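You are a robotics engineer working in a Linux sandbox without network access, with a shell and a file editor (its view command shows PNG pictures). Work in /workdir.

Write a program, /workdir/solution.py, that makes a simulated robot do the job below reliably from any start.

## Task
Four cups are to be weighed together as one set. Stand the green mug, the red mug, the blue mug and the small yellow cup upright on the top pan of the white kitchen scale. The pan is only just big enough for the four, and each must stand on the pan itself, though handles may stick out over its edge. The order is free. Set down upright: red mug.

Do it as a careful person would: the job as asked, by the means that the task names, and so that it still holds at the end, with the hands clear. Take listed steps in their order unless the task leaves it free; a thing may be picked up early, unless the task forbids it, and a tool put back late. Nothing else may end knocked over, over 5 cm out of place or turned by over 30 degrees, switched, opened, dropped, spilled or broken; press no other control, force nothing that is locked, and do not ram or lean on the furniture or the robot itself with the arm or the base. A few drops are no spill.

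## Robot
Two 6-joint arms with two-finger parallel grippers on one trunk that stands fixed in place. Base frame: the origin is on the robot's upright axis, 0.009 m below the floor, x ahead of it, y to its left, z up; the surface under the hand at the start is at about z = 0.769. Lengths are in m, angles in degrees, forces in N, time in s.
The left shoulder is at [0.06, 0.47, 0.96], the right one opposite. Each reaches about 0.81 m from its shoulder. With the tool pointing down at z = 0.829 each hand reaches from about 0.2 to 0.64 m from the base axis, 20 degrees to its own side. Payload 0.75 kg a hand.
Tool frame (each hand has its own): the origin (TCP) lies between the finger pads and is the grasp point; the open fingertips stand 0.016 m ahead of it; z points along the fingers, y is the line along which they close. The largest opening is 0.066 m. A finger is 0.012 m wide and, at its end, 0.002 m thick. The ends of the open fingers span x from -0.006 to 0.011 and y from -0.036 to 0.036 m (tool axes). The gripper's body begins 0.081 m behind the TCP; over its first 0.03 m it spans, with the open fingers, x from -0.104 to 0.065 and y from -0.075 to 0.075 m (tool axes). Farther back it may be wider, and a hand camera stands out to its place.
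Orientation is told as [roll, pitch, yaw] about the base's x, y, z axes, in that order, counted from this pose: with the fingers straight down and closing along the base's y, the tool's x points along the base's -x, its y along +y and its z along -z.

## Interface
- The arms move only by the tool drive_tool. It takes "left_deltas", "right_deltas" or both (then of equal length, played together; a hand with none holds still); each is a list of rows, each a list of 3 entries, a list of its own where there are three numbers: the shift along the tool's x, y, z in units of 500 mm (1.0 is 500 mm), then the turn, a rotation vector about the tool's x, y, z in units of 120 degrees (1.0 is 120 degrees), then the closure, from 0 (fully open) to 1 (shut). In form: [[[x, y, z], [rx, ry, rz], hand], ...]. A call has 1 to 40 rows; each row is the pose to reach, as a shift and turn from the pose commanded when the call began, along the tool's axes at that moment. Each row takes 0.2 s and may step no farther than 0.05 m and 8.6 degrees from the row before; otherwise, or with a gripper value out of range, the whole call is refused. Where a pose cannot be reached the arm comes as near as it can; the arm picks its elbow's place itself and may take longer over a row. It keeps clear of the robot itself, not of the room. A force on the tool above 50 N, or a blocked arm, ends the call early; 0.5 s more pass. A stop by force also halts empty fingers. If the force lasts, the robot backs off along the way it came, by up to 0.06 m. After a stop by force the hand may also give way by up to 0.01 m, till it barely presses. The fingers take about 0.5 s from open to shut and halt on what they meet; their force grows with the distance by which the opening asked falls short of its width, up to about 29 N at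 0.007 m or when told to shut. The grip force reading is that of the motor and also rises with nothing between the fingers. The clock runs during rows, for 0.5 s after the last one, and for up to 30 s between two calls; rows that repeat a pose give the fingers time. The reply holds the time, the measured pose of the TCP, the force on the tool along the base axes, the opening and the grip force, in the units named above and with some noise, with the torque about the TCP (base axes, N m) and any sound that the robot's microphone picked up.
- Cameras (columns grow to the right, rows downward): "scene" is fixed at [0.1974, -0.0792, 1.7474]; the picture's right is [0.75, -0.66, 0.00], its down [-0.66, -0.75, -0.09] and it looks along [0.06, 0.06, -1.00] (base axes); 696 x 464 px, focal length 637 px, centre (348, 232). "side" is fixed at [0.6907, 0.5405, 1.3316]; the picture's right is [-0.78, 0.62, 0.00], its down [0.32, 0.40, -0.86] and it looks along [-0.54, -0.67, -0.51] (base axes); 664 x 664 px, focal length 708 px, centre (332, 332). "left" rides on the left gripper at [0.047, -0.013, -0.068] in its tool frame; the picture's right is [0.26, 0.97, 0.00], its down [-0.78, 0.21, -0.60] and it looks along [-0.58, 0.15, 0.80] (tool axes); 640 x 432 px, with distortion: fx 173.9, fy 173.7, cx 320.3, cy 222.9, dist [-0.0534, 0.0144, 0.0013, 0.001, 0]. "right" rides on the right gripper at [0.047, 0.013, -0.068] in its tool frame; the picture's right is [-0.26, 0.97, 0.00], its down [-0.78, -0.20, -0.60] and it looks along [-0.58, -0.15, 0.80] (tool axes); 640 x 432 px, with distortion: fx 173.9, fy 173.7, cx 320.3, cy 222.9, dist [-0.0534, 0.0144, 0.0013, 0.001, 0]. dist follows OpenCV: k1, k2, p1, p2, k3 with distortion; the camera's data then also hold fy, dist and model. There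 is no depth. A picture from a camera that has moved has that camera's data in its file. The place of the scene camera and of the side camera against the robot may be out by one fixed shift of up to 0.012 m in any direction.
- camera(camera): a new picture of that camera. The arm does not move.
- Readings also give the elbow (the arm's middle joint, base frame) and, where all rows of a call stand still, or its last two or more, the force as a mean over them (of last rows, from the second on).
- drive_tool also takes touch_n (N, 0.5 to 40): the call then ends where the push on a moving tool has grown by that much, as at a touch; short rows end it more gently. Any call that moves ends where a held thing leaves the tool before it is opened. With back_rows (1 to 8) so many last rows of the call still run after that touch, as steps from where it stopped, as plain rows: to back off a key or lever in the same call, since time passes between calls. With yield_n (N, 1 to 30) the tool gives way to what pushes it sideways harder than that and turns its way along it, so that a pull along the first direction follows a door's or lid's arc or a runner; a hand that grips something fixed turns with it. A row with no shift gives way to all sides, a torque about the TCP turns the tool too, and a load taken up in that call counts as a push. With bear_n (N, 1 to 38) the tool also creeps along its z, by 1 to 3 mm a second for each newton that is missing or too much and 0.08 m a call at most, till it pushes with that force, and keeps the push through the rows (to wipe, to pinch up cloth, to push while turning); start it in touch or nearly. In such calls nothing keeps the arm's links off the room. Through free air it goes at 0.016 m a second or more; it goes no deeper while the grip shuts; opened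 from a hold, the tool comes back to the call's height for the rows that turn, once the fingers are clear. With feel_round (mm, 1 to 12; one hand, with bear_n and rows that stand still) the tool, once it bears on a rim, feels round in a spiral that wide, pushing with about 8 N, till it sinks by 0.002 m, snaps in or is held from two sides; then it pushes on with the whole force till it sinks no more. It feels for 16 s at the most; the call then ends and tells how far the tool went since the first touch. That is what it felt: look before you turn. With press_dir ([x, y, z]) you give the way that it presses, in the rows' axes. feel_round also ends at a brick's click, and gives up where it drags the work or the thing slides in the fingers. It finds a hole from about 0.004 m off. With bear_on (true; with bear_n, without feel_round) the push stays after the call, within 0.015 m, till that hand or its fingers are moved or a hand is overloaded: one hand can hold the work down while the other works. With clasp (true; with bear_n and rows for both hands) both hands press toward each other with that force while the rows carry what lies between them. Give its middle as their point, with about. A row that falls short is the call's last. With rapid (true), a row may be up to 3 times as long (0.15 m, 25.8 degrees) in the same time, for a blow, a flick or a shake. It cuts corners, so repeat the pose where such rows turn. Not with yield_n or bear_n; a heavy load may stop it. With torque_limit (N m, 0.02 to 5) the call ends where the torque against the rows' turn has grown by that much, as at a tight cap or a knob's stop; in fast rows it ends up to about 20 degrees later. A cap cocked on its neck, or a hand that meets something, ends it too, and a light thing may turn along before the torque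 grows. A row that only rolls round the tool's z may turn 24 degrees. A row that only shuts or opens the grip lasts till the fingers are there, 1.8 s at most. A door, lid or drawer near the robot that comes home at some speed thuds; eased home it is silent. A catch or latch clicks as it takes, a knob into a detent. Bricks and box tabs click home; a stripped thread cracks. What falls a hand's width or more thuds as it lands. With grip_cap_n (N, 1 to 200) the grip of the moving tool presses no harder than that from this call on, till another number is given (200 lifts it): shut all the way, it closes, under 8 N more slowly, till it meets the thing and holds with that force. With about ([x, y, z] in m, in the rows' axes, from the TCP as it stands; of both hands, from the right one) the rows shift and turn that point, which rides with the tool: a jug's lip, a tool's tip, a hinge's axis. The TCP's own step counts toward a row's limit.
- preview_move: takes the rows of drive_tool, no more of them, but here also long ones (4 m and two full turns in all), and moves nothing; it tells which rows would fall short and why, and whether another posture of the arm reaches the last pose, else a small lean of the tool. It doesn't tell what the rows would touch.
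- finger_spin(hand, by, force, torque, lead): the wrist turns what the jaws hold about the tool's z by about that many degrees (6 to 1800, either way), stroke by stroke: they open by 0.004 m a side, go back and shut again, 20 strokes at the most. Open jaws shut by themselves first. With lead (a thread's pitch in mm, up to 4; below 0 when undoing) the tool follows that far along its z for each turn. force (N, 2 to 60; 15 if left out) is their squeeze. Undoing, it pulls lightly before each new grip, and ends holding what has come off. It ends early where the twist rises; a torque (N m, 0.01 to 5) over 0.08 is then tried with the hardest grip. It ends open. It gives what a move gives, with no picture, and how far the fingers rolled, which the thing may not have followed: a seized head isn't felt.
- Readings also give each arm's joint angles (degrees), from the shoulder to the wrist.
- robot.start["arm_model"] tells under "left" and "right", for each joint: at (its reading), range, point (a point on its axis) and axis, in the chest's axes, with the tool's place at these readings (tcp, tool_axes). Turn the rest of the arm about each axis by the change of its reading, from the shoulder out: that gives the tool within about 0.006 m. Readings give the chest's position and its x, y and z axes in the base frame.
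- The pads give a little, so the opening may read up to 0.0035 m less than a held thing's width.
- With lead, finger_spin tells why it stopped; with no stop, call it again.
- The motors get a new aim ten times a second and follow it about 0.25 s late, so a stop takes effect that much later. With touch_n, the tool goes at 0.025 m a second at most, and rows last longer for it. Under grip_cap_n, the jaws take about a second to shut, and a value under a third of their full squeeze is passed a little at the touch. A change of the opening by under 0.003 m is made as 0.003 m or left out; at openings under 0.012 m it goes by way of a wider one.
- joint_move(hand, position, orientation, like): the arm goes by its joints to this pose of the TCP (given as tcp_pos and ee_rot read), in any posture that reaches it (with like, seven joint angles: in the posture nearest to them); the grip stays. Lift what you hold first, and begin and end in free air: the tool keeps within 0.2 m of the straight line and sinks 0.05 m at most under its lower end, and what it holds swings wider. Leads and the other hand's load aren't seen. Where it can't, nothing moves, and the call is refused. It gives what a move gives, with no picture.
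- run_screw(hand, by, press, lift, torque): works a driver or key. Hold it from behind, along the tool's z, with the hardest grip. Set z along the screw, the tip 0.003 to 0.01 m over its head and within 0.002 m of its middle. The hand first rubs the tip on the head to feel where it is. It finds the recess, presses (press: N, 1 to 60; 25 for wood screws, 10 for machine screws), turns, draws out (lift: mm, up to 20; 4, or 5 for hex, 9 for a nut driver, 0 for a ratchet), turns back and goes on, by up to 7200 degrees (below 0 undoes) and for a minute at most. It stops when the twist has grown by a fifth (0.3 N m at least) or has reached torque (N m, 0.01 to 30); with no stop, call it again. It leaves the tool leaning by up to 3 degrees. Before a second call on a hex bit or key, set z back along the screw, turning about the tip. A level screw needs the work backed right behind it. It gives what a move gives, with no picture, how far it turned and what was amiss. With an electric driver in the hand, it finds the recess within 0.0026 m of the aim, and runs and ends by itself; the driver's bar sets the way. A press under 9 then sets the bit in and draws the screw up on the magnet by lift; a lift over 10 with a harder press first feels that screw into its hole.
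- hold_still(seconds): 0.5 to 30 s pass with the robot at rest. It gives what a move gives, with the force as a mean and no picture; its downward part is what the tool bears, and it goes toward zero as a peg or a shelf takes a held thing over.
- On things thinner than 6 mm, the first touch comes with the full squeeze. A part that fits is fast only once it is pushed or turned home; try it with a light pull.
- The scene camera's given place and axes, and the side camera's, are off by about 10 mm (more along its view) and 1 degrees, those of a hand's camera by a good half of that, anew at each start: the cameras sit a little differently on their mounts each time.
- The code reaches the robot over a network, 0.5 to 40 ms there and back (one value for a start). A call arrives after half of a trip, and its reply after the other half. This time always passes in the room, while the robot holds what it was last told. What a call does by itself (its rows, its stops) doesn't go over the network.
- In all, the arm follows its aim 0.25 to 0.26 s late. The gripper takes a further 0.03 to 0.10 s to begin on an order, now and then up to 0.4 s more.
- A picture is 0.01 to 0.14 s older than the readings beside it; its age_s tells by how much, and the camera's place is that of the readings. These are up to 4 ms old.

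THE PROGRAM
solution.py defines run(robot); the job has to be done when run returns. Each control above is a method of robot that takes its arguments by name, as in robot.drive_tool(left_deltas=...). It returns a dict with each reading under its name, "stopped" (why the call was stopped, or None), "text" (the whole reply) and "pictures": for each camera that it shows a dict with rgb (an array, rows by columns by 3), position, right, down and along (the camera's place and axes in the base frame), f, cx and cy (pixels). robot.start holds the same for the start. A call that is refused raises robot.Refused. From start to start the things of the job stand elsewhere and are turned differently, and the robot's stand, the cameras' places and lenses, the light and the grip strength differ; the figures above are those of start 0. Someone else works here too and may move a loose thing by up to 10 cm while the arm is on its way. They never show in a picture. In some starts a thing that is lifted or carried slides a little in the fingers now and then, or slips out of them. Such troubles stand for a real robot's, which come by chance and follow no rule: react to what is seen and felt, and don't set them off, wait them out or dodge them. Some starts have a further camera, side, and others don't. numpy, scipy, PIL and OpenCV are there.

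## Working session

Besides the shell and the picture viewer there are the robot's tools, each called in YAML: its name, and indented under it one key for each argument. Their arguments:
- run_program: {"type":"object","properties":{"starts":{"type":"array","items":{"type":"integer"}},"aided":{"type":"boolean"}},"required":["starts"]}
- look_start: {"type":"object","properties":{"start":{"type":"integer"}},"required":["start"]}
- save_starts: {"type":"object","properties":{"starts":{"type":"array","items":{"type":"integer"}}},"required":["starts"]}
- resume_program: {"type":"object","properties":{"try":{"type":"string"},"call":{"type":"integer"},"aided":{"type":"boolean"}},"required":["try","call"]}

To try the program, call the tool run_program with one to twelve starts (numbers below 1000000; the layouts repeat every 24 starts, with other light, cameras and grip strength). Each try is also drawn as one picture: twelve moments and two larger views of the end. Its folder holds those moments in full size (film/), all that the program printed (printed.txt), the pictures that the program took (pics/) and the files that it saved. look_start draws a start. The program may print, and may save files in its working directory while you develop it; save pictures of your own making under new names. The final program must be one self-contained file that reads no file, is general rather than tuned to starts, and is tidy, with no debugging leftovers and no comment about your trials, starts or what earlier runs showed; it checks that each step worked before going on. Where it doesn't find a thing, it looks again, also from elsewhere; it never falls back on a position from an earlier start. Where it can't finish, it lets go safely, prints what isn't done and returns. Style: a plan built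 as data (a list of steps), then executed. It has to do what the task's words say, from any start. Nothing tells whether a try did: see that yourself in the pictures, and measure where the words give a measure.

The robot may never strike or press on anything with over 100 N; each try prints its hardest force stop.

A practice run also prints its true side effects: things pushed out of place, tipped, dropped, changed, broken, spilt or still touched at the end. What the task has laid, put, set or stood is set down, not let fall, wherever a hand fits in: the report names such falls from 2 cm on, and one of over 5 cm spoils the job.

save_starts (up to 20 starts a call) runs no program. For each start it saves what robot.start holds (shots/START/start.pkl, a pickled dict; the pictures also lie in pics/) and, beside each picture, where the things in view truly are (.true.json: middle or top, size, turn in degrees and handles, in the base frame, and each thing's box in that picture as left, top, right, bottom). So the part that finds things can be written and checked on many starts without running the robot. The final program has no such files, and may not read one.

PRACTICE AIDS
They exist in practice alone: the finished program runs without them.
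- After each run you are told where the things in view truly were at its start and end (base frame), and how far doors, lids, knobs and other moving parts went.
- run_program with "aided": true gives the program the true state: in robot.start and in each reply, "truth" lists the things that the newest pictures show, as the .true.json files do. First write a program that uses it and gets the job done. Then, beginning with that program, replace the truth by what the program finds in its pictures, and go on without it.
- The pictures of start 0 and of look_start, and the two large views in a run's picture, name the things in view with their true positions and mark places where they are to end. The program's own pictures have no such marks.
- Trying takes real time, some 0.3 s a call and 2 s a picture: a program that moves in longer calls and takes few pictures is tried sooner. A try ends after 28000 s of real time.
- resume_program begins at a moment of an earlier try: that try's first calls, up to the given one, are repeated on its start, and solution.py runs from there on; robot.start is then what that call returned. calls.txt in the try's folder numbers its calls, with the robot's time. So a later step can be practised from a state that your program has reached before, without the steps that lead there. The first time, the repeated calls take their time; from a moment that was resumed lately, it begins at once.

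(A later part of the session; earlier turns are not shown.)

```bash
cd /workdir && cat src/10_geom* src/20_kin* src/30_shapes* src/40_view*
```

```text
import itertools
from dataclasses import dataclass, replace

import cv2
import numpy as np

DEG = np.pi / 180
HANDS = ("left", "right")


class Trouble(Exception):
    """A step did not work out; the message says why."""


# ----------------------------------------------------------------------------------------------
# Geometry
# ----------------------------------------------------------------------------------------------

def rot_x(a):
    c, s = np.cos(a), np.sin(a)
    return np.array([[1, 0, 0], [0, c, -s], [0, s, c]])


def rot_y(a):
    c, s = np.cos(a), np.sin(a)
    return np.array([[c, 0, s], [0, 1, 0], [-s, 0, c]])


def rot_z(a):
    c, s = np.cos(a), np.sin(a)
    return np.array([[c, -s, 0], [s, c, 0], [0, 0, 1]])


def rot_of(vector):
    return cv2.Rodrigues(np.array(vector, float))[0]


def vector_of(rot):
    """Rotation vector of a rotation matrix."""
    skew = np.array([rot[2, 1] - rot[1, 2], rot[0, 2] - rot[2, 0], rot[1, 0] - rot[0, 1]]) / 2
    sine, cosine = np.linalg.norm(skew), (np.trace(rot) - 1) / 2
    if cosine < -0.9:
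        return cv2.Rodrigues(np.array(rot, float))[0].ravel()
    return skew * np.arctan2(sine, cosine) / max(sine, 1e-12)


def frame(rot=np.eye(3), at=(0, 0, 0)):
    pose = np.eye(4)
    pose[:3, :3], pose[:3, 3] = rot, at
    return pose


def flat_frame(x, y, z, yaw):
    return frame(rot_z(yaw), (x, y, z))


def nudge(six):
    """Pose made of a shift and a rotation vector."""
    return frame(rot_of(six[3:]), six[:3])


def inverse(pose):
    return frame(pose[:3, :3].T, -pose[:3, :3].T @ pose[:3, 3])


def apply(pose, points):
    return np.asarray(points) @ pose[:3, :3].T + pose[:3, 3]


def raised(pose, dz):
    return frame(at=(0, 0, dz)) @ pose


def level_distance(a, b):
    return np.linalg.norm((a - b)[:2, 3])


def blend(a, b, share):
    turn = vector_of(b[:3, :3] @ a[:3, :3].T)
    return frame(rot_of(share * turn) @ a[:3, :3], a[:3, 3] + share * (b[:3, 3] - a[:3, 3]))


def yaw_of(pose):
    return np.arctan2(pose[1, 0] - pose[0, 1], pose[0, 0] + pose[1, 1])


def tilt_of(pose):
    return np.arccos(np.clip(pose[2, 2], -1, 1))


def wrap(angle):
    return (angle + np.pi) % (2 * np.pi) - np.pi


def unit(v):
    return v / np.maximum(np.linalg.norm(v, axis=-1, keepdims=True), 1e-12)


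def spokes(angles):
    """Level unit vectors at these azimuths."""
    return np.stack([np.cos(angles), np.sin(angles), np.zeros_like(angles)], -1)


def around(count):
    return np.arange(count) * 2 * np.pi / count


UP = np.array([0.0, 0.0, 1.0])
FINGERS_DOWN = np.diag([-1.0, 1.0, -1.0])

# ----------------------------------------------------------------------------------------------
# The arms. Joints are counted as [swing, shoulder, elbow, roll, wrist, spin], alike for both.
# ----------------------------------------------------------------------------------------------

SHOULDER = {"left": np.array([0.06, 0.47, 0.96]), "right": np.array([0.06, -0.47, 0.96])}
UPPER_ARM, UPPER_ARM_BEND = np.hypot(0.3, 0.06), np.arctan2(0.06, 0.3)
FOREARM, HAND_LENGTH = 0.3, 0.2
JOINT_LOW = np.array([-170, -95, 22, -80, 15, -168]) * DEG
JOINT_HIGH = np.array([170, 66, 160, 80, 121, 168]) * DEG
FULL_OPENING = 0.066


def tool_pose(hand, q):
    rot = rot_z(q[0]) @ rot_y(q[1] + UPPER_ARM_BEND)
    at = SHOULDER[hand] + UPPER_ARM * rot[:, 2]
    rot = rot @ rot_y(q[2] - UPPER_ARM_BEND)
    at = at + FOREARM * rot[:, 2]
    rot = rot @ rot_z(q[3]) @ rot_y(q[4]) @ rot_z(q[5])
    return frame(rot, at + HAND_LENGTH * rot[:, 2])


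def joints_for(hand, pose, least_bend=0.0):
    """Joint angles for a tool pose or a stack of them. Out of reach, the arm stretches toward it."""
    wrist = pose[..., :3, 3] - HAND_LENGTH * pose[..., :3, 2] - SHOULDER[hand]
    swing = np.arctan2(wrist[..., 1], wrist[..., 0])
    out = np.hypot(wrist[..., 0], wrist[..., 1])
    span = (wrist ** 2).sum(-1) - UPPER_ARM ** 2 - FOREARM ** 2
    bend = np.arccos(np.clip(span / (2 * UPPER_ARM * FOREARM), -1, np.cos(least_bend)))
    upper = np.arctan2(out, wrist[..., 2]) - np.arctan2(FOREARM * np.sin(bend), UPPER_ARM + FOREARM * np.cos(bend))
    ahead, aside = spokes(swing), spokes(swing + np.pi / 2)
    sine, cosine = np.sin(upper + bend)[..., None], np.cos(upper + bend)[..., None]
    rot = np.stack([cosine * ahead - sine * UP, aside, sine * ahead + cosine * UP], -2) @ pose[..., :3, :3]
    return np.stack([swing, upper - UPPER_ARM_BEND, bend + UPPER_ARM_BEND,
                     np.arctan2(rot[..., 1, 2], rot[..., 0, 2]), np.arccos(np.clip(rot[..., 2, 2], -1, 1)),
                     np.arctan2(rot[..., 2, 1], -rot[..., 2, 0])], -1)


def joint_room(q):
    """Least distance of any joint from its limits; below zero the pose is out of reach."""
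    return np.minimum(q - JOINT_LOW, JOINT_HIGH - q).min(-1)


def read_pose(reply, hand):
    roll, pitch, yaw = np.array(reply[hand + "_ee_rot"]) * DEG
    return frame(rot_z(yaw) @ rot_y(pitch) @ rot_x(roll) @ FINGERS_DOWN, reply[hand + "_tcp_pos"])

# ----------------------------------------------------------------------------------------------
# The shapes of the things and of the hand, each in its own frame
# ----------------------------------------------------------------------------------------------

@dataclass(frozen=True)
class CupShape:
    height: float
    top_radius: float
    base_radius: float      # of the outer wall, carried on down to the ground
    foot_rounding: float
    wall: float
    lip_level: float        # of the middle of the rounded lip
    is_mug: bool            # mugs have a handle and are white inside
    grip_depth: float       # of the grasp point under the rim
    grip_force: float       # at most
    best_lean: float        # of the hand, so that its camera sees the wall

    def radius_at(self, z):
        return self.base_radius + (self.top_radius - self.base_radius) * z / self.height

    @property
    def taper(self):
        return np.arctan2(self.top_radius - self.base_radius, self.height)


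MUG = CupShape(0.095, 0.040, 0.0375, 0.0055, 0.004, 0.0937, True, 0.022, 200, 15 * DEG)
SMALL_CUP = CupShape(0.050, 0.037, 0.0283, 0.005, 0.0015, 0.0495, False, 0.008, 10, 22 * DEG)
CUPS = {"green": MUG, "red": MUG, "blue": MUG, "yellow": SMALL_CUP}
GLAZE_EDGE = (0.0384, 0.0957)       # radius and height of the circle where a mug's white meets its colour
HANDLE = np.array([[0.037 + 0.035 * np.sin(a), 0, 0.054 + 0.029 * np.cos(a)] for a in np.linspace(0.15, 3.0, 11)])
HANDLE_RADIUS = 0.0065
MIRROR_VIEW = 0.22                  # sine of the angle under which a glossy wall mirrors the table and shows no colour

TABLE_HEIGHT = 0.761                # nominal; the cameras find the true one
MAT_HALF, MAT_CORNER, MAT_TOP = np.array([0.225, 0.300]), 0.012, 0.003
GRID_HALF, GRID_PITCH = np.array([0.200, 0.275]), 0.010
PLATE_HALF, PLATE_CORNER, PLATE_TOP, PLATE_THICKNESS = np.array([0.0847, 0.1097]), 0.0205, 0.021, 0.0044
PAN_MIDDLE = np.array([0.0, 0.018])     # the pan is the plate less its display end
TARE_BUTTON = np.array([0.055, -0.086])

# A finger along the tool's z: its edges in x, and its thickness outward from the pad.
FINGER_Z = [-0.100, -0.058, -0.046, -0.038, 0.000, 0.016]
FINGER_X_LOW = [-0.028, -0.028, -0.025, -0.022, -0.011, -0.005]
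FINGER_X_HIGH = [0.022, 0.023, 0.023, 0.018, 0.009, 0.005]
FINGER_THICK = [0.025, 0.025, 0.023, 0.020, 0.007, 0.002]
# Two straight edges of a finger that its hand's camera sees against the room.
FINGER_EDGES = np.array([[[-0.0034, 0.0003, 0.012], [-0.0242, 0.006, -0.048]],
                         [[0.0074, 0.0022, 0.012], [0.0165, 0.019, -0.030]]])


@dataclass
class Contour:
    """Points on an edge of a thing, with the edge's direction and the side that is outside."""
    points: np.ndarray
    along: np.ndarray
    outward: np.ndarray
    kind: str               # the colour map that drops from inside to outside

    def part(self, keep):
        return Contour(self.points[keep], self.along[keep], self.outward[keep], self.kind)


def rounded_rectangle(half, corner, spacing):
    """Points on the outline, and the outward normals there."""
    points, normals = [], []
    for k, signs in enumerate([(1, 1, 0), (-1, 1, 0), (-1, -1, 0), (1, -1, 0)]):
        middle = np.append(half - corner, 0) * signs
        arc = spokes(k * np.pi / 2 + np.arange(0, np.pi / 2, spacing / corner))
        run = np.arange(0, 2 * (half[k % 2] - corner), spacing)[:, None]
        side = spokes(np.array([(k + 1) * np.pi / 2]))
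        points += [middle + corner * arc, middle + corner * side + run * np.cross(UP, side)]
        normals += [arc, side + 0 * run]
    return np.vstack(points), np.vstack(normals)


PLATE_OUTLINE = rounded_rectangle(PLATE_HALF, PLATE_CORNER, 0.003)
MAT_OUTLINE = rounded_rectangle(MAT_HALF, MAT_CORNER, 0.008)


def slab_contour(outline, top, thickness, eye, kind):
    points, normals = outline
    facing = ((eye - points) * normals).sum(1) > 0
    return Contour(points + np.outer(top - thickness * facing, UP), np.cross(UP, normals), normals, kind)


def grid_contour():
    """The lines printed on the mat, one point between each two crossings."""
    points, along = [], []
    for axis in (0, 1):
        lines = [np.arange(-h, h + 1e-6, GRID_PITCH) for h in GRID_HALF]
        lines[axis] = lines[axis][:-1] + GRID_PITCH / 2
        points.append(np.array([(x, y, MAT_TOP) for x in lines[0] for y in lines[1]]))
        along.append(np.tile(np.eye(3)[axis], (len(points[-1]), 1)))
    return Contour(np.vstack(points), np.vstack(along), np.cross(np.vstack(along), UP), "grid")


GRID = grid_contour()


def ring_contour(radial, radius, height, rounding, eye, kind):
    """The outer outline of a ring with a round section, at these azimuths."""
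    core, tangent = radius * radial + height * UP, np.cross(UP, radial)
    out = unit(np.cross(tangent, core - eye))
    out *= np.sign((out * radial).sum(1))[:, None]
    return Contour(core + rounding * out, tangent, out, kind)


def cup_contours(name, eye):
    """The outline of a cup as seen from the eye, and a mug's white rim."""
    shape, radial = CUPS[name], spokes(around(90))
    normal = radial * np.cos(shape.taper) - UP * np.sin(shape.taper)
    frontal = (unit(eye - shape.radius_at(shape.height / 2) * radial - shape.height / 2 * UP) * normal).sum(1)
    mirrors = frontal.max() < MIRROR_VIEW and np.linalg.norm(eye - shape.height * UP) < 0.2
    facing = (frontal > 0) & (not mirrors)
    lip = ring_contour(radial, shape.top_radius - shape.wall / 2, shape.lip_level, shape.wall / 2, eye, name)
    contours = [ring_contour(radial[facing], shape.radius_at(shape.foot_rounding) - shape.foot_rounding,
                             shape.foot_rounding, shape.foot_rounding, eye, name)]
    lip_shows = ~facing
    if shape.is_mug:
        glaze = ring_contour(radial, *GLAZE_EDGE, 0.0, eye, "white")
        lip_shows &= ((lip.points - glaze.points) * lip.outward).sum(1) > 0.011 * np.linalg.norm(lip.points - eye, axis=1)
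        contours.append(glaze)
    contours.append(lip.part(lip_shows))
    grazing = shape.radius_at(eye[2]) / max(np.hypot(*eye[:2]), 1e-9)
    if grazing < 0.97 and not mirrors:
        z = np.arange(shape.foot_rounding + 0.002, shape.height - 0.003, 0.004)[:, None]
        for side in (-1, 1):
            out = spokes(np.arctan2(eye[1], eye[0]) + side * np.arccos(grazing))
            contours.append(Contour(shape.radius_at(z) * out + z * UP, UP + np.tan(shape.taper) * out + 0 * z,
                                    out + 0 * z, name))
    return contours


def finger_contours(opening):
    contours, shares = [], np.linspace(0, 1, 20)[:, None]
    for side, ((start, end), x_out) in itertools.product((-1, 1), zip(FINGER_EDGES, (-1, 1))):
        mirror = np.array([1, side, 1])
        points = (start + shares * (end - start) + [0, opening / 2, 0]) * mirror
        contours.append(Contour(points, unit(end - start) * mirror + 0 * shares,
                                np.array([x_out, x_out, 0]) * mirror + 0 * shares, "dark"))
    return contours


def behind_body(shape, eye, points, margin):
    """Which points a cup's body hides from the eye."""
    ray = points - eye
    climb = np.where(np.abs(ray[:, 2]) < 1e-9, 1e-9, ray[:, 2])
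    ends = np.sort([(0 - eye[2]) / climb, (shape.height + margin - eye[2]) / climb], 0)
    first, last = np.maximum(ends[0], 0), np.minimum(ends[1], 1)
    nearest = np.clip(-(ray[:, :2] @ eye[:2]) / np.maximum((ray[:, :2] ** 2).sum(1), 1e-12), first, last)
    hidden = np.zeros(len(points), bool)
    for share in (first, nearest, last):
        at = eye + share[:, None] * ray
        hidden |= np.hypot(at[:, 0], at[:, 1]) < shape.radius_at(at[:, 2]) + margin
    return hidden & (first < last)


def behind_handle(eye, points, margin, reach=1.0):
    """Which points the handle hides; with reach over 1, also those that have it close behind them."""
    ray, to_bar = points - eye, HANDLE - eye
    shares = np.clip(ray @ to_bar.T / (ray ** 2).sum(1)[:, None], 0, reach)
    gaps = np.linalg.norm(shares[..., None] * ray[:, None] - to_bar, axis=-1)
    return gaps.min(1) < HANDLE_RADIUS + margin


def behind_plate(eye, points, margin):
    share = np.clip((PLATE_TOP - eye[2]) / np.minimum(points[:, 2] - eye[2], -1e-9), 0, 1)
    crossing = eye + share[:, None] * (points - eye)
    return (points[:, 2] < PLATE_TOP - 0.01) & ((np.abs(crossing[:, :2]) < PLATE_HALF + margin).all(1)
                                                | (np.abs(points[:, :2]) < PLATE_HALF).all(1))


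def behind_fingers(opening, eye, points, margin):
    ray = points - eye
    length = np.linalg.norm(ray, axis=1, keepdims=True)
    depth = np.minimum(np.arange(0.02, 0.125, 0.003), length)
    x, y, z = np.moveaxis(eye + (depth / length)[..., None] * ray[:, None], -1, 0)
    out = np.abs(y) - opening / 2
    return ((z < FINGER_Z[-1] + margin) & (out > -margin) & (out < np.interp(z, FINGER_Z, FINGER_THICK) + margin)
            & (x > np.interp(z, FINGER_Z, FINGER_X_LOW) - margin)
            & (x < np.interp(z, FINGER_Z, FINGER_X_HIGH) + margin)).any(1)

# ----------------------------------------------------------------------------------------------
# Pictures
# ----------------------------------------------------------------------------------------------

# The drop of a colour map across an edge that leaves no doubt.
CLEAR_DROP = {"red": 0.3, "green": 0.15, "blue": 0.2, "yellow": 0.18, "mat": 0.25, "white": 0.45, "dark": 0.5}
# An edge's quality: over the first it shows the right colour; over the second it only helps a fit and proves nothing.
CLEAR_EDGE, FAINT_EDGE = 0.25, 0.1


def colour_maps(rgb):
    """How much each colour shows. They rest on ratios of the channels, so light and shade matter little."""
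    r, g, b = np.moveaxis(np.log(cv2.GaussianBlur(rgb, (0, 0), 0.7) + 14), -1, 0)
    high, low = np.maximum(np.maximum(r, g), b), np.minimum(np.minimum(r, g), b)
    hues = {"red": r - g - 0.7 * np.maximum(g - b, 0) - 0.08,
            "green": np.minimum(g - r + 0.1, g - b - 0.06),
            "blue": b - np.maximum(r, g) + 0.04,
            "yellow": g - b - np.maximum(0.5 * (r - g), 1.5 * (g - r)),
            "mat": g - r - 1.3 * np.abs(g - b - 0.05)}
    return {"white": 2 * low - high, "dark": -high, **{name: np.maximum(hue, 0) for name, hue in hues.items()}}


def camera_pose(picture):
    u, _, v = np.linalg.svd(np.array([picture["right"], picture["down"], picture["along"]]).T)
    return frame(u @ v, picture["position"])


class View:
    """A picture with its lens, its camera's place as told, and maps of how much each colour shows."""

    def __init__(self, camera, picture, opening=FULL_OPENING):
        self.camera, self.opening = camera, opening
        self.told_pose = camera_pose(picture)
        self.focal = np.array([picture["f"], picture.get("fy", picture["f"])])
        self.centre = np.array([picture["cx"], picture["cy"]]) - 0.5
        self.lens = picture.get("dist", np.zeros(5))
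        self.rgb = np.asarray(picture["rgb"], np.float32)
        self.size = np.array(self.rgb.shape[1::-1])
        self.maps = colour_maps(self.rgb)

    def pixels(self, points):
        """Where points, given in the camera's frame, fall in the picture."""
        depth = np.maximum(points[..., 2], 1e-3)
        x, y = np.clip(points[..., 0] / depth, -4, 4), np.clip(points[..., 1] / depth, -4, 4)
        k1, k2, p1, p2, k3 = self.lens
        r2 = x * x + y * y
        bulge = 1 + r2 * (k1 + r2 * (k2 + r2 * k3))
        return np.stack([x * bulge + 2 * p1 * x * y + p2 * (r2 + 2 * x * x),
                         y * bulge + 2 * p2 * x * y + p1 * (r2 + 2 * y * y)], -1) * self.focal + self.centre

    def holds(self, pixels, border=4):
        return ((pixels > border) & (pixels < self.size - 1 - border)).all(-1)

    @staticmethod
    def sample(image, pixels):
        """The image's values at a two-dimensional array of pixels."""
        return cv2.remap(image, pixels.astype(np.float32), None, cv2.INTER_LINEAR, borderMode=cv2.BORDER_REPLICATE)

    def profiles(self, image, pixels, normals, offsets, width):
        """The image across each edge point, averaged over a short stretch of the edge."""
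        lines = pixels[:, None] + offsets[:, None] * normals[:, None]
        sideways = (normals[:, ::-1] * (1, -1) * np.reshape(width, (-1, 1)))[:, None]
        return sum(self.sample(image, lines + k * sideways) for k in (-1, -0.5, 0, 0.5, 1)) / 5

    def find_edges(self, kind, pixels, normals, reach, cell):
        """Along each normal, within its reach, the offset of the best edge of this kind and its quality (0 to 1)."""
        steps = int(2 * reach.max()) + 8
        offsets = np.arange(-steps, steps + 1) / 2
        if kind == "grid":
            colour = self.profiles(self.rgb, pixels, normals, offsets, 0.3 * cell).mean(2)
            mat = self.profiles(self.maps["mat"], pixels, normals, offsets, 0.3 * cell)
            colour = np.log(cv2.GaussianBlur(colour, (5, 1), 1.0) + 15)
            sharp = colour - (np.roll(colour, 5, 1) + np.roll(colour, -5, 1)) / 2
            quality = np.clip(sharp / 0.1, 0, 1) * (np.minimum(np.roll(mat, 5, 1), np.roll(mat, -5, 1)) > 0.15)
        else:
            colour = self.profiles(self.rgb, pixels, normals, offsets, 1.5)
            level = self.profiles(self.maps[kind], pixels, normals, offsets, 1.5)
            sharp = np.linalg.norm(np.roll(colour, 2, 1) - np.roll(colour, -2, 1), axis=2)
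            inside = np.max([np.roll(level, k, 1) for k in (2, 4, 6)], 0)
            outside = np.minimum(np.roll(level, -4, 1), np.roll(level, -2, 1))
            least = CLEAR_EDGE * (kind in CUPS) * (reach[:, None] < 5)
            quality = np.clip((inside - outside) / CLEAR_DROP[kind], least, 1) * sharp / (sharp + 12)
        before, after = np.roll(sharp, 1, 1), np.roll(sharp, -1, 1)
        quality = quality * ((sharp >= before) & (sharp > after) & (np.abs(offsets) <= reach[:, None]))
        at = np.arange(len(pixels)), np.argmax(quality * (1 - 0.3 * (offsets / reach[:, None]) ** 2), 1)
        bend = np.minimum(before[at] - 2 * sharp[at] + after[at], -1e-6)
        return offsets[at[1]] + np.clip((before[at] - after[at]) / bend, -1, 1) / 4, quality[at]
```

```bash
cd /workdir && cat src/50_world* src/60_find* | head -c 29000
```

```text
# ----------------------------------------------------------------------------------------------
# What is known: one Gaussian belief over the places of the things and the errors of the robot's
# joints and cameras. Each picture refines it by laying the things' outlines on its edges.
# ----------------------------------------------------------------------------------------------

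SCENE_CAMERA_DOUBT = [0.012] * 3 + [1.0 * DEG] * 3
MOUNT_DOUBT = [0.004, 0.004, 0.010] + [0.6 * DEG] * 3
JOINT_DOUBT = np.array([1.5, 1.5, 1.5, 2.5, 2.5, 2.5]) * DEG
JOINT_PLAY = np.array([0.5, 0.3, 0.3, 0.8, 0.8, 1.0]) * DEG
NUDGE_DOUBT = [0.008, 0.008, 3 * DEG]
GRIP_DOUBT = np.array([0.0015, 0.001, 0.0015, 1.5 * DEG, 2 * DEG, 1.5 * DEG])       # how a cup settles in the fingers
TWIST_DOUBT = 8 * DEG   # how far the closing fingers turn a cup round the grasp point
SLIDE_DOUBT = np.array([0.006, 0.002, 0.012, 8 * DEG, 10 * DEG, 8 * DEG])
THINGS = ("scale", "mat", *CUPS)
EDGE_NOISE = 1.2        # pixels; generous, as neighbouring points err alike
# Rounds of a fit: the share of the prior doubt still searched, the least reach in pixels, whether the grid counts.
FIT_ROUNDS = ((1, 6, False), (0.6, 6, False), (0.3, 5, False), (0.1, 4, False), (0, 3, False), (0, 3, True), (0, 3, True))
BLOCKS = {"table": 1, "mat": 3, "scale": 3, **{name: 3 for name in CUPS}, "held": 6, "scene": 6, "bloom": 1,
          **{hand + part: 6 for hand in HANDS for part in (" joints", " mount")}}
SPAN = {name: slice(end - size, end) for (name, size), end in zip(BLOCKS.items(), np.cumsum(list(BLOCKS.values())))}


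@dataclass
class Hold:
    """A cup in a hand, and its pose in the tool's frame as the grasp was meant."""
    cup: str
    hand: str
    pose: np.ndarray


@dataclass
class Support:
    """How many points of a thing's outline a picture should show, and how many of them lie on an edge."""
    expected: int = 0
    matched: int = 0

    @property
    def share(self):
        return self.matched / max(self.expected, 1)

    @property
    def confirms(self):
        return self.matched >= max(25, 0.45 * self.expected)

    @property
    def contradicts(self):
        return self.expected >= 15 and self.matched < 0.45 * self.expected


class World:
    def __init__(self, start):
        size = sum(BLOCKS.values())
        self.state, self.spread = np.zeros(size), np.eye(size) * 1e-12
        self.found = set()
        self.missing = set()        # things that the latest picture did not show where it should have
        self.hold = None
        self.ground = {name: 0.0 for name in CUPS}      # height over the table of what each cup stands on
        self.told_mount, self.read_joints = {}, {}
        self.reset("table", [TABLE_HEIGHT], 0.012)
        self.reset("scene", 0, SCENE_CAMERA_DOUBT)
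        for hand in HANDS:
            self.reset(hand + " joints", 0, JOINT_DOUBT)
            self.reset(hand + " mount", 0, MOUNT_DOUBT)
            self.told_mount[hand] = inverse(read_pose(start, hand)) @ camera_pose(start["pictures"][hand])
            self.read_joints[hand] = joints_for(hand, read_pose(start, hand))

    def __getitem__(self, name):
        return self.state[SPAN[name]]

    def save(self):
        return self.state.copy(), self.spread.copy(), set(self.found), dict(self.ground)

    def restore(self, saved):
        self.state, self.spread, self.found, self.ground = (part.copy() for part in saved)

    def reset(self, name, value, doubt):
        self.state[SPAN[name]] = value
        self.spread[SPAN[name], :] = self.spread[:, SPAN[name]] = 0
        self.loosen(name, doubt)

    def loosen(self, name, doubt):
        self.spread[SPAN[name], SPAN[name]] += np.eye(BLOCKS[name]) * np.square(doubt)

    def let_time_pass(self):
        """Between two pictures anything may have shifted a hair."""
        for name in self.found:
            self.loosen(name, [0.0003, 0.0003, 0.1 * DEG] if name in CUPS else [0.0001, 0.0001, 0.02 * DEG])
        self.loosen("scene", 0.01 * np.array(SCENE_CAMERA_DOUBT))
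        for hand in HANDS:
            self.loosen(hand + " mount", 0.03 * np.array(MOUNT_DOUBT))
            self.loosen(hand + " joints", 0.1 * JOINT_PLAY)
        if self.hold:
            self.loosen("held", (0.6 if CUPS[self.hold.cup].is_mug else 0.3) * GRIP_DOUBT)

    def holds(self, name):
        return self.hold is not None and self.hold.cup == name

    def take_hold(self, cup, hand):
        self.hold = Hold(cup, hand, inverse(self.tool(hand)) @ self.pose(cup))
        self.reset("held", 0, GRIP_DOUBT)
        twist = np.append(np.zeros(3), TWIST_DOUBT * UP @ self.tool(hand)[:3, :3])
        self.spread[SPAN["held"], SPAN["held"]] += np.outer(twist, twist)

    def let_go(self, doubt):
        cup, pose = self.hold.cup, self.pose(self.hold.cup)
        self.hold, self.ground[cup] = None, self.ground_at(pose[:2, 3])
        self.reset(cup, [*pose[:2, 3], yaw_of(pose)], [doubt, doubt, 3 * DEG])

    def arm_moved(self, hand, joints):
        """Takes a new reading; play and sag make the joints' errors drift with the way gone."""
        way = np.abs(joints - self.read_joints[hand])
        self.loosen(hand + " joints", np.hypot(np.minimum(way, JOINT_PLAY), 0.01 * way))
        self.read_joints[hand] = joints

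    # Poses, by the belief or by a trial state

    def tool(self, hand, state=None):
        state = self.state if state is None else state
        return tool_pose(hand, self.read_joints[hand] + state[SPAN[hand + " joints"]])

    def pose(self, name, state=None):
        """Pose of a thing or a hand. The mat's and the scale's frames lie on the table, a cup's in its base."""
        state = self.state if state is None else state
        if name in HANDS:
            return self.tool(name, state)
        if self.holds(name):
            return self.tool(self.hold.hand, state) @ nudge(state[SPAN["held"]]) @ self.hold.pose
        x, y, yaw = state[SPAN[name]]
        return flat_frame(x, y, state[SPAN["table"]][0] + self.ground.get(name, 0), yaw)

    def eye(self, view, state=None):
        """True pose of the view's camera."""
        state = self.state if state is None else state
        if view.camera in HANDS:
            return self.tool(view.camera, state) @ self.told_mount[view.camera] @ nudge(state[SPAN[view.camera + " mount"]])
        return view.told_pose @ nudge(state[SPAN["scene"]])

    def ground_at(self, xy):
        for name, half, top in (("scale", PLATE_HALF, PLATE_TOP), ("mat", MAT_HALF + 0.02, MAT_TOP)):
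            if name in self.found and (np.abs(apply(inverse(self.pose(name)), [*xy, 0])[:2]) < half).all():
                return top
        return 0.0

    # Laying outlines on a picture

    def hidden(self, view, points, owner=None, margin=0.003):
        """Which points (base frame) the cups, the scale or the fingers hide from the view's camera."""
        eye, hidden = self.eye(view)[:3, 3], np.zeros(len(points), bool)
        for name in self.found - {"mat"} | {view.camera} & set(HANDS):
            back = inverse(self.pose(name))
            own_eye, own_points = apply(back, eye), apply(back, points)
            if name in HANDS:
                hidden |= behind_fingers(view.opening, own_eye, own_points, margin)
            elif name == "scale":
                hidden |= behind_plate(own_eye, own_points, margin)
            else:
                if name != owner:
                    hidden |= behind_body(CUPS[name], own_eye, own_points, margin)
                if CUPS[name].is_mug:
                    hidden |= behind_handle(own_eye, own_points, margin, 1.6 if name == owner else 1.0)
        return hidden

    def outlines(self, view, names, with_grid):
        """The contours that the view should show, as pairs of a thing's name and a contour."""
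        camera = self.eye(view)
        for name in sorted(names):
            pose = self.pose(name)
            eye = apply(inverse(pose), camera[:3, 3])
            if name == "scale":
                contours = [slab_contour(PLATE_OUTLINE, PLATE_TOP, PLATE_THICKNESS, eye, "white")]
            elif name == "mat":
                contours = [slab_contour(MAT_OUTLINE, MAT_TOP, MAT_TOP, eye, "mat")] + [GRID] * with_grid
            else:
                contours = cup_contours(name, eye)
            for contour in contours:
                keep = np.flatnonzero(view.holds(view.pixels(apply(inverse(camera) @ pose, contour.points))))
                if contour is GRID:
                    keep = keep[np.argsort(np.linalg.norm(contour.points[keep] - eye, axis=1))[:1800:3]]
                keep = keep[~self.hidden(view, apply(pose, contour.points[keep]), name)]
                if len(keep):
                    yield name, contour.part(keep)
        if view.camera in HANDS and view.opening > 0.05:
            for contour in finger_contours(view.opening):
                yield view.camera, contour

    def seen_poses(self, view, state):
        back = inverse(self.eye(view, state))
        return {name: back @ self.pose(name, state) for name in self.found | {view.camera} & set(HANDS)}

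    def match(self, view, names, spread, least_reach, with_grid):
        """Finds the edges near the outlines. Gives, per point, the offset in pixels, how that depends on
        the state, the edge's quality, the reach searched and the thing's name."""
        poses = self.seen_poses(view, self.state)
        trials = [self.seen_poses(view, self.state + 1e-6 * step) for step in np.eye(len(self.state))]
        slopes = {name: np.array([trial[name] - pose for trial in trials]) / 1e-6 for name, pose in poses.items()}
        rows = []
        for name, contour in self.outlines(view, names, with_grid):
            pose = poses[name]
            points = apply(pose, contour.points)
            pixels = view.pixels(points)
            lens = np.stack([view.pixels(points + 1e-6 * axis) - pixels for axis in np.eye(3)], -1) / 1e-6
            along, outward = (np.einsum("nij,nj->ni", lens, v @ pose[:3, :3].T) for v in (contour.along, contour.outward))
            normals = unit(along[:, ::-1] * (1, -1))
            across = (normals * outward).sum(1)
            normals *= np.where(across < 0, -1, 1)[:, None]
            pull = np.einsum("ni,nij->nj", normals, lens)
            slope = np.einsum("ni,kij,nj->nk", pull, slopes[name][:, :3], np.c_[contour.points, np.ones(len(pull))],
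                              optimize=True)
            slope[:, SPAN["bloom"]] = {"white": 1, "dark": -1}.get(contour.kind, 0)
            reach = np.clip(3 * np.sqrt(((slope @ spread) * slope).sum(1)), least_reach, 40)
            pixels = pixels + normals * (slope[:, SPAN["bloom"]] * self["bloom"])
            keep = view.holds(pixels)
            if contour.kind == "grid":
                reach = np.minimum(reach, 0.4 * GRID_PITCH * np.abs(across))
                keep &= GRID_PITCH * np.abs(across) > 6
            if keep.any():
                cell = GRID_PITCH * np.linalg.norm(along[keep], axis=1)
                offset, quality = view.find_edges(contour.kind, pixels[keep], normals[keep], reach[keep], cell)
                rows.append((offset, slope[keep], quality, reach[keep], np.full(keep.sum(), name)))
                self.debug.append((name, contour.kind, pixels[keep], normals[keep], offset, quality))  #DBG
        return [np.concatenate(part) for part in zip(*rows)]

    def refine(self, view, names, first_step=0):
        """Updates the belief by the outlines of these things. Gives the support of each in the picture."""
        self.reset("bloom", 0, 0.4)
        prior, stiffness = self.state, np.linalg.inv(self.spread)
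        self.state, spread = prior + first_step, 0 * self.spread
        for share, least_reach, with_grid in FIT_ROUNDS:
            self.debug = []  #DBG
            matches = self.match(view, names, share ** 2 * self.spread + spread, least_reach, with_grid)
            if not matches:
                self.state = prior
                return {}
            offset, slope, quality, reach, owners = matches
            step = np.zeros_like(prior)
            for tolerance in (0.7, 0.5, 0.35, 0.25, 0.2, 0.2):
                miss = offset - slope @ step
                weight = (quality > FAINT_EDGE) * quality / (1 + (miss / (tolerance * reach + 0.2)) ** 2) ** 2
                weight /= EDGE_NOISE ** 2 + (0.1 * reach) ** 2
                information = stiffness + slope.T @ (weight[:, None] * slope)
                step = np.linalg.solve(information, slope.T @ (weight * offset) + stiffness @ (prior - self.state))
            self.state = self.state + step
            spread = np.linalg.inv(information)
        self.spread = (spread + spread.T) / 2
        on_edge = np.abs(offset - slope @ step) < 1.6
        matched = on_edge & (quality > CLEAR_EDGE)
        counts = matched | ~(on_edge & (quality > FAINT_EDGE))
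        return {name: Support(int(counts[owners == name].sum()), int(matched[owners == name].sum()))
                for name in set(owners.tolist())}

# ----------------------------------------------------------------------------------------------
# Finding things whose place is not known, or no longer
# ----------------------------------------------------------------------------------------------

SURE_FIND = {"mat": 0.25, "scale": 0.45, **{name: 0.5 for name in CUPS}}     # least score of a find
SEARCH_RADIUS = 0.6                                                          # around the point looked at
# How many points of its outline, and what share of those in view, have to fit before a thing gets a new place.
PROOF = {"mat": (40, 0.55), "scale": (80, 0.8), **{name: (40, 0.62) for name in CUPS}}


class Overhead:
    """A colour map of a view, redrawn as seen from straight above for things at one height."""

    def __init__(self, world, view, kind, height, cell):
        self.cell, self.clear_drop = cell, min(CLEAR_DROP[kind], 0.25)
        camera = world.eye(view)
        self.eye = camera[:3, 3] - height * UP
        radius = np.clip(0.1 + 1.5 * self.eye[2], 0.1, SEARCH_RADIUS)
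        self.corner = camera[:2, 3] + self.eye[2] / max(-camera[2, 2], 0.7) * camera[:2, 2] - radius
        steps = np.arange(0, 2 * radius, cell)
        self.places = self.corner + np.stack(np.meshgrid(steps, steps), -1)
        pixels = view.pixels(apply(inverse(camera), np.dstack([self.places, np.full(self.places.shape[:2], height)])))
        self.image = np.where(view.holds(pixels, 1), view.sample(view.maps[kind], pixels), np.float32(np.nan))

    def level(self, points):
        return View.sample(self.image, (points - self.corner) / self.cell) / self.clear_drop

    def drop(self, inside, outside):
        """How clearly (0 to 1) the map drops from these points to those."""
        return np.nan_to_num(np.clip(self.level(inside) - self.level(outside), 0, 1))


def peaks(scores, count):
    """Indices of the highest local maxima of an array."""
    tops = np.argwhere(scores >= cv2.dilate(scores, np.ones((9, 9), np.uint8)))
    return [tuple(top) for top in tops[np.argsort(-scores[tuple(tops.T)])[:count]]]


def shown(world, view, kind, points):
    """How clearly (0 to 1) a colour shows at a two-dimensional array of points in the base frame."""
    pixels = view.pixels(apply(inverse(world.eye(view)), points))
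    return np.clip(view.sample(view.maps[kind], pixels) / CLEAR_DROP[kind], 0, 1) * view.holds(pixels, 1)


def find_handle(world, view, name, base):
    """The azimuth of the handle of a mug that stands at this point, and how clearly (0 to 1) it shows."""
    eye = world.eye(view)[:3, 3] - base
    yaws = around(120)
    turns = np.array([rot_z(yaw) for yaw in yaws])
    bars = [np.einsum("kij,nj->kni", turns, HANDLE + [0, y, 0]) for y in (0, 0.011, -0.011)]
    free = ~behind_body(MUG, eye, (eye + 3 * (bars[0] - eye)).reshape(-1, 3), 0.003).reshape(len(yaws), -1)
    middle, left, right = (shown(world, view, name, base + bar) for bar in bars)
    scores = ((1.5 * middle - 0.4 * (left + right) - 0.5) * free).sum(1) / np.maximum(free.sum(1), 4)
    scores = (np.roll(scores, 1) + 2 * scores + np.roll(scores, -1)) / 4
    return yaws[np.argmax(scores)], max(scores.max(), 0)


def wall_colour(world, view, name, base):
    """How clearly (0 to 1) a colour shows on the side that a mug at this point turns to the camera."""
    eye = world.eye(view)[:3, 3] - base
    radial = spokes(np.arctan2(eye[1], eye[0]) + np.linspace(-1, 1, 11))
    wall = np.array([base + (MUG.radius_at(z) + 0.001) * radial + z * UP for z in (0.02, 0.05, 0.08)])
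    return shown(world, view, name, wall).max(0).mean()


def find_rims(world, view, shape, kind, level):
    """The likeliest places of a round vessel that stands at this height, as pairs of score and base point."""
    plan = Overhead(world, view, kind, level + shape.height, 0.0022)
    places = plan.places
    shrink = shape.height / (max(plan.eye[2], 0.02) + shape.height)
    to_foot, foot_radius = shrink * (plan.eye[:2] - places), (1 - shrink) * shape.base_radius
    scores = np.zeros(places.shape[:2], np.float32)
    for normal in spokes(around(20))[:, :2]:
        outline = places + (shape.top_radius - shape.wall / 2) * normal
        if kind != "white":
            foot_shows = (to_foot @ normal + foot_radius > shape.top_radius)[..., None]
            outline = np.where(foot_shows, places + to_foot + foot_radius * normal, outline)
        scores += np.max([plan.drop(outline - gap * normal, outline + 0.0028 * normal) for gap in (0.001, 0.003)], 0) / 20
    return [(scores[peak], np.append(places[peak], level)) for peak in peaks(scores, 30)]


def find_cup(world, view, name, ground):
    """The best place for a cup on ground of this height, as score and [x, y, yaw]."""
    shape, finds = CUPS[name], []
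    for score, base in find_rims(world, view, shape, "white" if shape.is_mug else name, world["table"][0] + ground):
        yaw = 0.0
        if shape.is_mug:
            inside = base + 0.025 * spokes(around(12))[None] + shape.height * UP
            score *= 1 - shown(world, view, "mat", inside).mean()
            handles = {mug: find_handle(world, view, mug, base) for mug in CUPS if CUPS[mug].is_mug}
            colours = {mug: wall_colour(world, view, mug, base) + handles[mug][1] for mug in handles}
            score *= min(1, colours[name] / 0.6) * (colours[name] == max(colours.values()))
            yaw = handles[name][0]
        finds.append((score, [*base[:2], yaw]))
    return max(finds)


def find_slab(world, view, name):
    """The best place for the scale or the mat, as score and [x, y, yaw]."""
    kind, top, half, corner, gap = (("white", PLATE_TOP, PLATE_HALF, PLATE_CORNER, 0.007) if name == "scale"
                                    else ("mat", MAT_TOP, MAT_HALF, MAT_CORNER, 0.014))
    plan = Overhead(world, view, kind, world["table"][0] + top, 0.003)
    places = plan.places[::3, ::3]
    points, normals = rounded_rectangle(half, corner, half[0] / 2.5)
    finds = []
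    for yaw in np.arange(0, np.pi, 3 * DEG):
        turn, scores = rot_z(yaw)[:2], 0
        for point, normal in zip(points, normals):
            inside, outside = (places + turn @ (point + side * gap * normal) for side in (-1, 1))
            scores = scores + plan.drop(inside, outside) / len(points)
            if name == "mat":
                scores = scores - (plan.level(outside) > 0.5) / len(points)
        peak = np.unravel_index(np.argmax(scores), scores.shape)
        finds.append((scores[peak], [*places[peak], yaw]))
    return max(finds)


def face_scale(world, view):
    """Turns the scale's frame so that the tare button lies where it belongs. False if the button doesn't show."""
    rings = np.array([radius * spokes(around(12)) for radius in (0.004, 0.007, 0.015)]) + PLATE_TOP * UP
    contrasts = []
    for side in (1, -1):
        points = rings + np.append(side * TARE_BUTTON, 0)
        level = view.sample(view.maps["dark"], view.pixels(apply(inverse(world.eye(view)) @ world.pose("scale"), points)))
        contrasts.append(level[:2].mean() - np.percentile(level[2], 75))
    if contrasts[1] > contrasts[0]:
        world["scale"][2] += np.pi
    return max(contrasts) > 0.15


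def search(world, view, name):
    """Looks for a thing all over the view; a good find becomes the belief, with room to be refined."""
    if name in CUPS:
        score, place = find_cup(world, view, name, 0.0)
        if world.ground_at(place[:2]) == PLATE_TOP:
            score, place = find_cup(world, view, name, PLATE_TOP)
    else:
        score, place = find_slab(world, view, name)
    if score < SURE_FIND[name]:
        return False
    if name in CUPS:
        world.ground[name] = world.ground_at(place[:2])
    elif name in world.found:
        place[2] = world[name][2] + wrap(2 * (place[2] - world[name][2])) / 2
    world.reset(name, place, [0.015, 0.015, 3 * DEG])
    world.found.add(name)
    return True


def best_fit(world, view, names, guesses):
    """Fits these things to the view from one first guess after the other, till the fit is good. Gives their support."""
    before, fits = world.save(), []
    for guess in guesses:
        world.restore(before)
        support = world.refine(view, names, guess)
        fits.append((sum(part.matched for part in support.values()), world.save(), support))
        if all(part.share > 0.75 for name, part in support.items() if name != "mat" and part.expected > 30):
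            break
    _, belief, support = max(fits, key=lambda fit: fit[0])
    world.restore(belief)
    return support


def likely_guesses(world, count=3):
    """The belief itself, and pairs of steps away from it that its doubt allows."""
    variances, axes = np.linalg.eigh(world.spread)
    steps = np.random.default_rng(0).standard_normal((count, len(variances))) @ (axes * np.sqrt(np.abs(variances))) @ axes.T
    return [0, *steps, *-steps]


def find_mount(world, view):
    """Finds how a hand's camera sits on its mount, by the open fingers in its picture."""
    along_view = np.eye(len(world.state))[SPAN[view.camera + " mount"]][2]
    best_fit(world, view, set(), np.outer([0, -0.007, 0.007, -0.014, 0.014, -0.021, 0.021], along_view))


def proves(support, name):
    count, share = PROOF[name]
    return name in support and support[name].matched >= count and support[name].share >= share


def recover_sight(world, view, name):
    """Tries to find a thing again, first near its place and then anywhere. Leaves the belief if that fails."""
    before, known = world.save(), name in world.found
    if known:
        world.loosen(name, NUDGE_DOUBT)
        if proves(best_fit(world, view, {name}, likely_guesses(world)), name):
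            return True
        world.restore(before)
    if search(world, view, name) and proves(best_fit(world, view, {name}, likely_guesses(world, 1)), name):
        if name != "scale" or known or face_scale(world, view):
            return True
    world.restore(before)
    return False


def fit_held_cup(world, view, names):
    """Fits these things and the held cup, which has either kept its place in the fingers or slid."""
    cup, before = world.hold.cup, world.save()
    support = best_fit(world, view, names | {cup}, likely_guesses(world))
    kept = support.get(cup, Support())
    if kept.share < 0.85:
        belief = world.save()
        world.restore(before)
        world.loosen("held", SLIDE_DOUBT)
        down = np.zeros(len(world.state))
        down[SPAN["held"]][:3] = -UP @ world.tool(view.camera)[:3, :3]
        trial = best_fit(world, view, names | {cup}, [0.01 * down, 0.02 * down, *likely_guesses(world, 2)])
        if trial.get(cup, Support()).share > kept.share + 0.12 and trial[cup].confirms:
            return trial
        world.restore(belief)
    return support


def fit_things(world, view, names):
    if world.hold and world.hold.hand == view.camera:
        return fit_held_cup(world, view, names)
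    return best_fit(world, view, names, likely_guesses(world))


def take_in(world, view):
    """Updates the belief by a picture, searching for what is not where believed. Gives the things that it confirms."""
    world.let_time_pass()
    before = world.save()
    loose = [name for name in THINGS if not world.holds(name) and (name != "mat" or view.camera not in HANDS)]
    names = {name for name in world.found if not world.holds(name)}
    support = fit_things(world, view, names)
    suspects = [name for name in loose if name not in names or support.get(name, Support()).contradicts]
    if names & set(suspects):
        world.restore(before)
        support = fit_things(world, view, names - set(suspects))
    confirmed = {name for name in THINGS if support.get(name, Support()).confirms}
    confirmed |= {name for name in suspects if recover_sight(world, view, name)}
    if view.camera not in HANDS:
        for name in confirmed & set(CUPS):
            if CUPS[name].is_mug:
                yaw, clarity = find_handle(world, view, name, world.pose(name)[:3, 3])
                if clarity > 0.3:
                    world[name][2] = yaw
    world.missing = set(suspects) - confirmed
    return confirmed
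```

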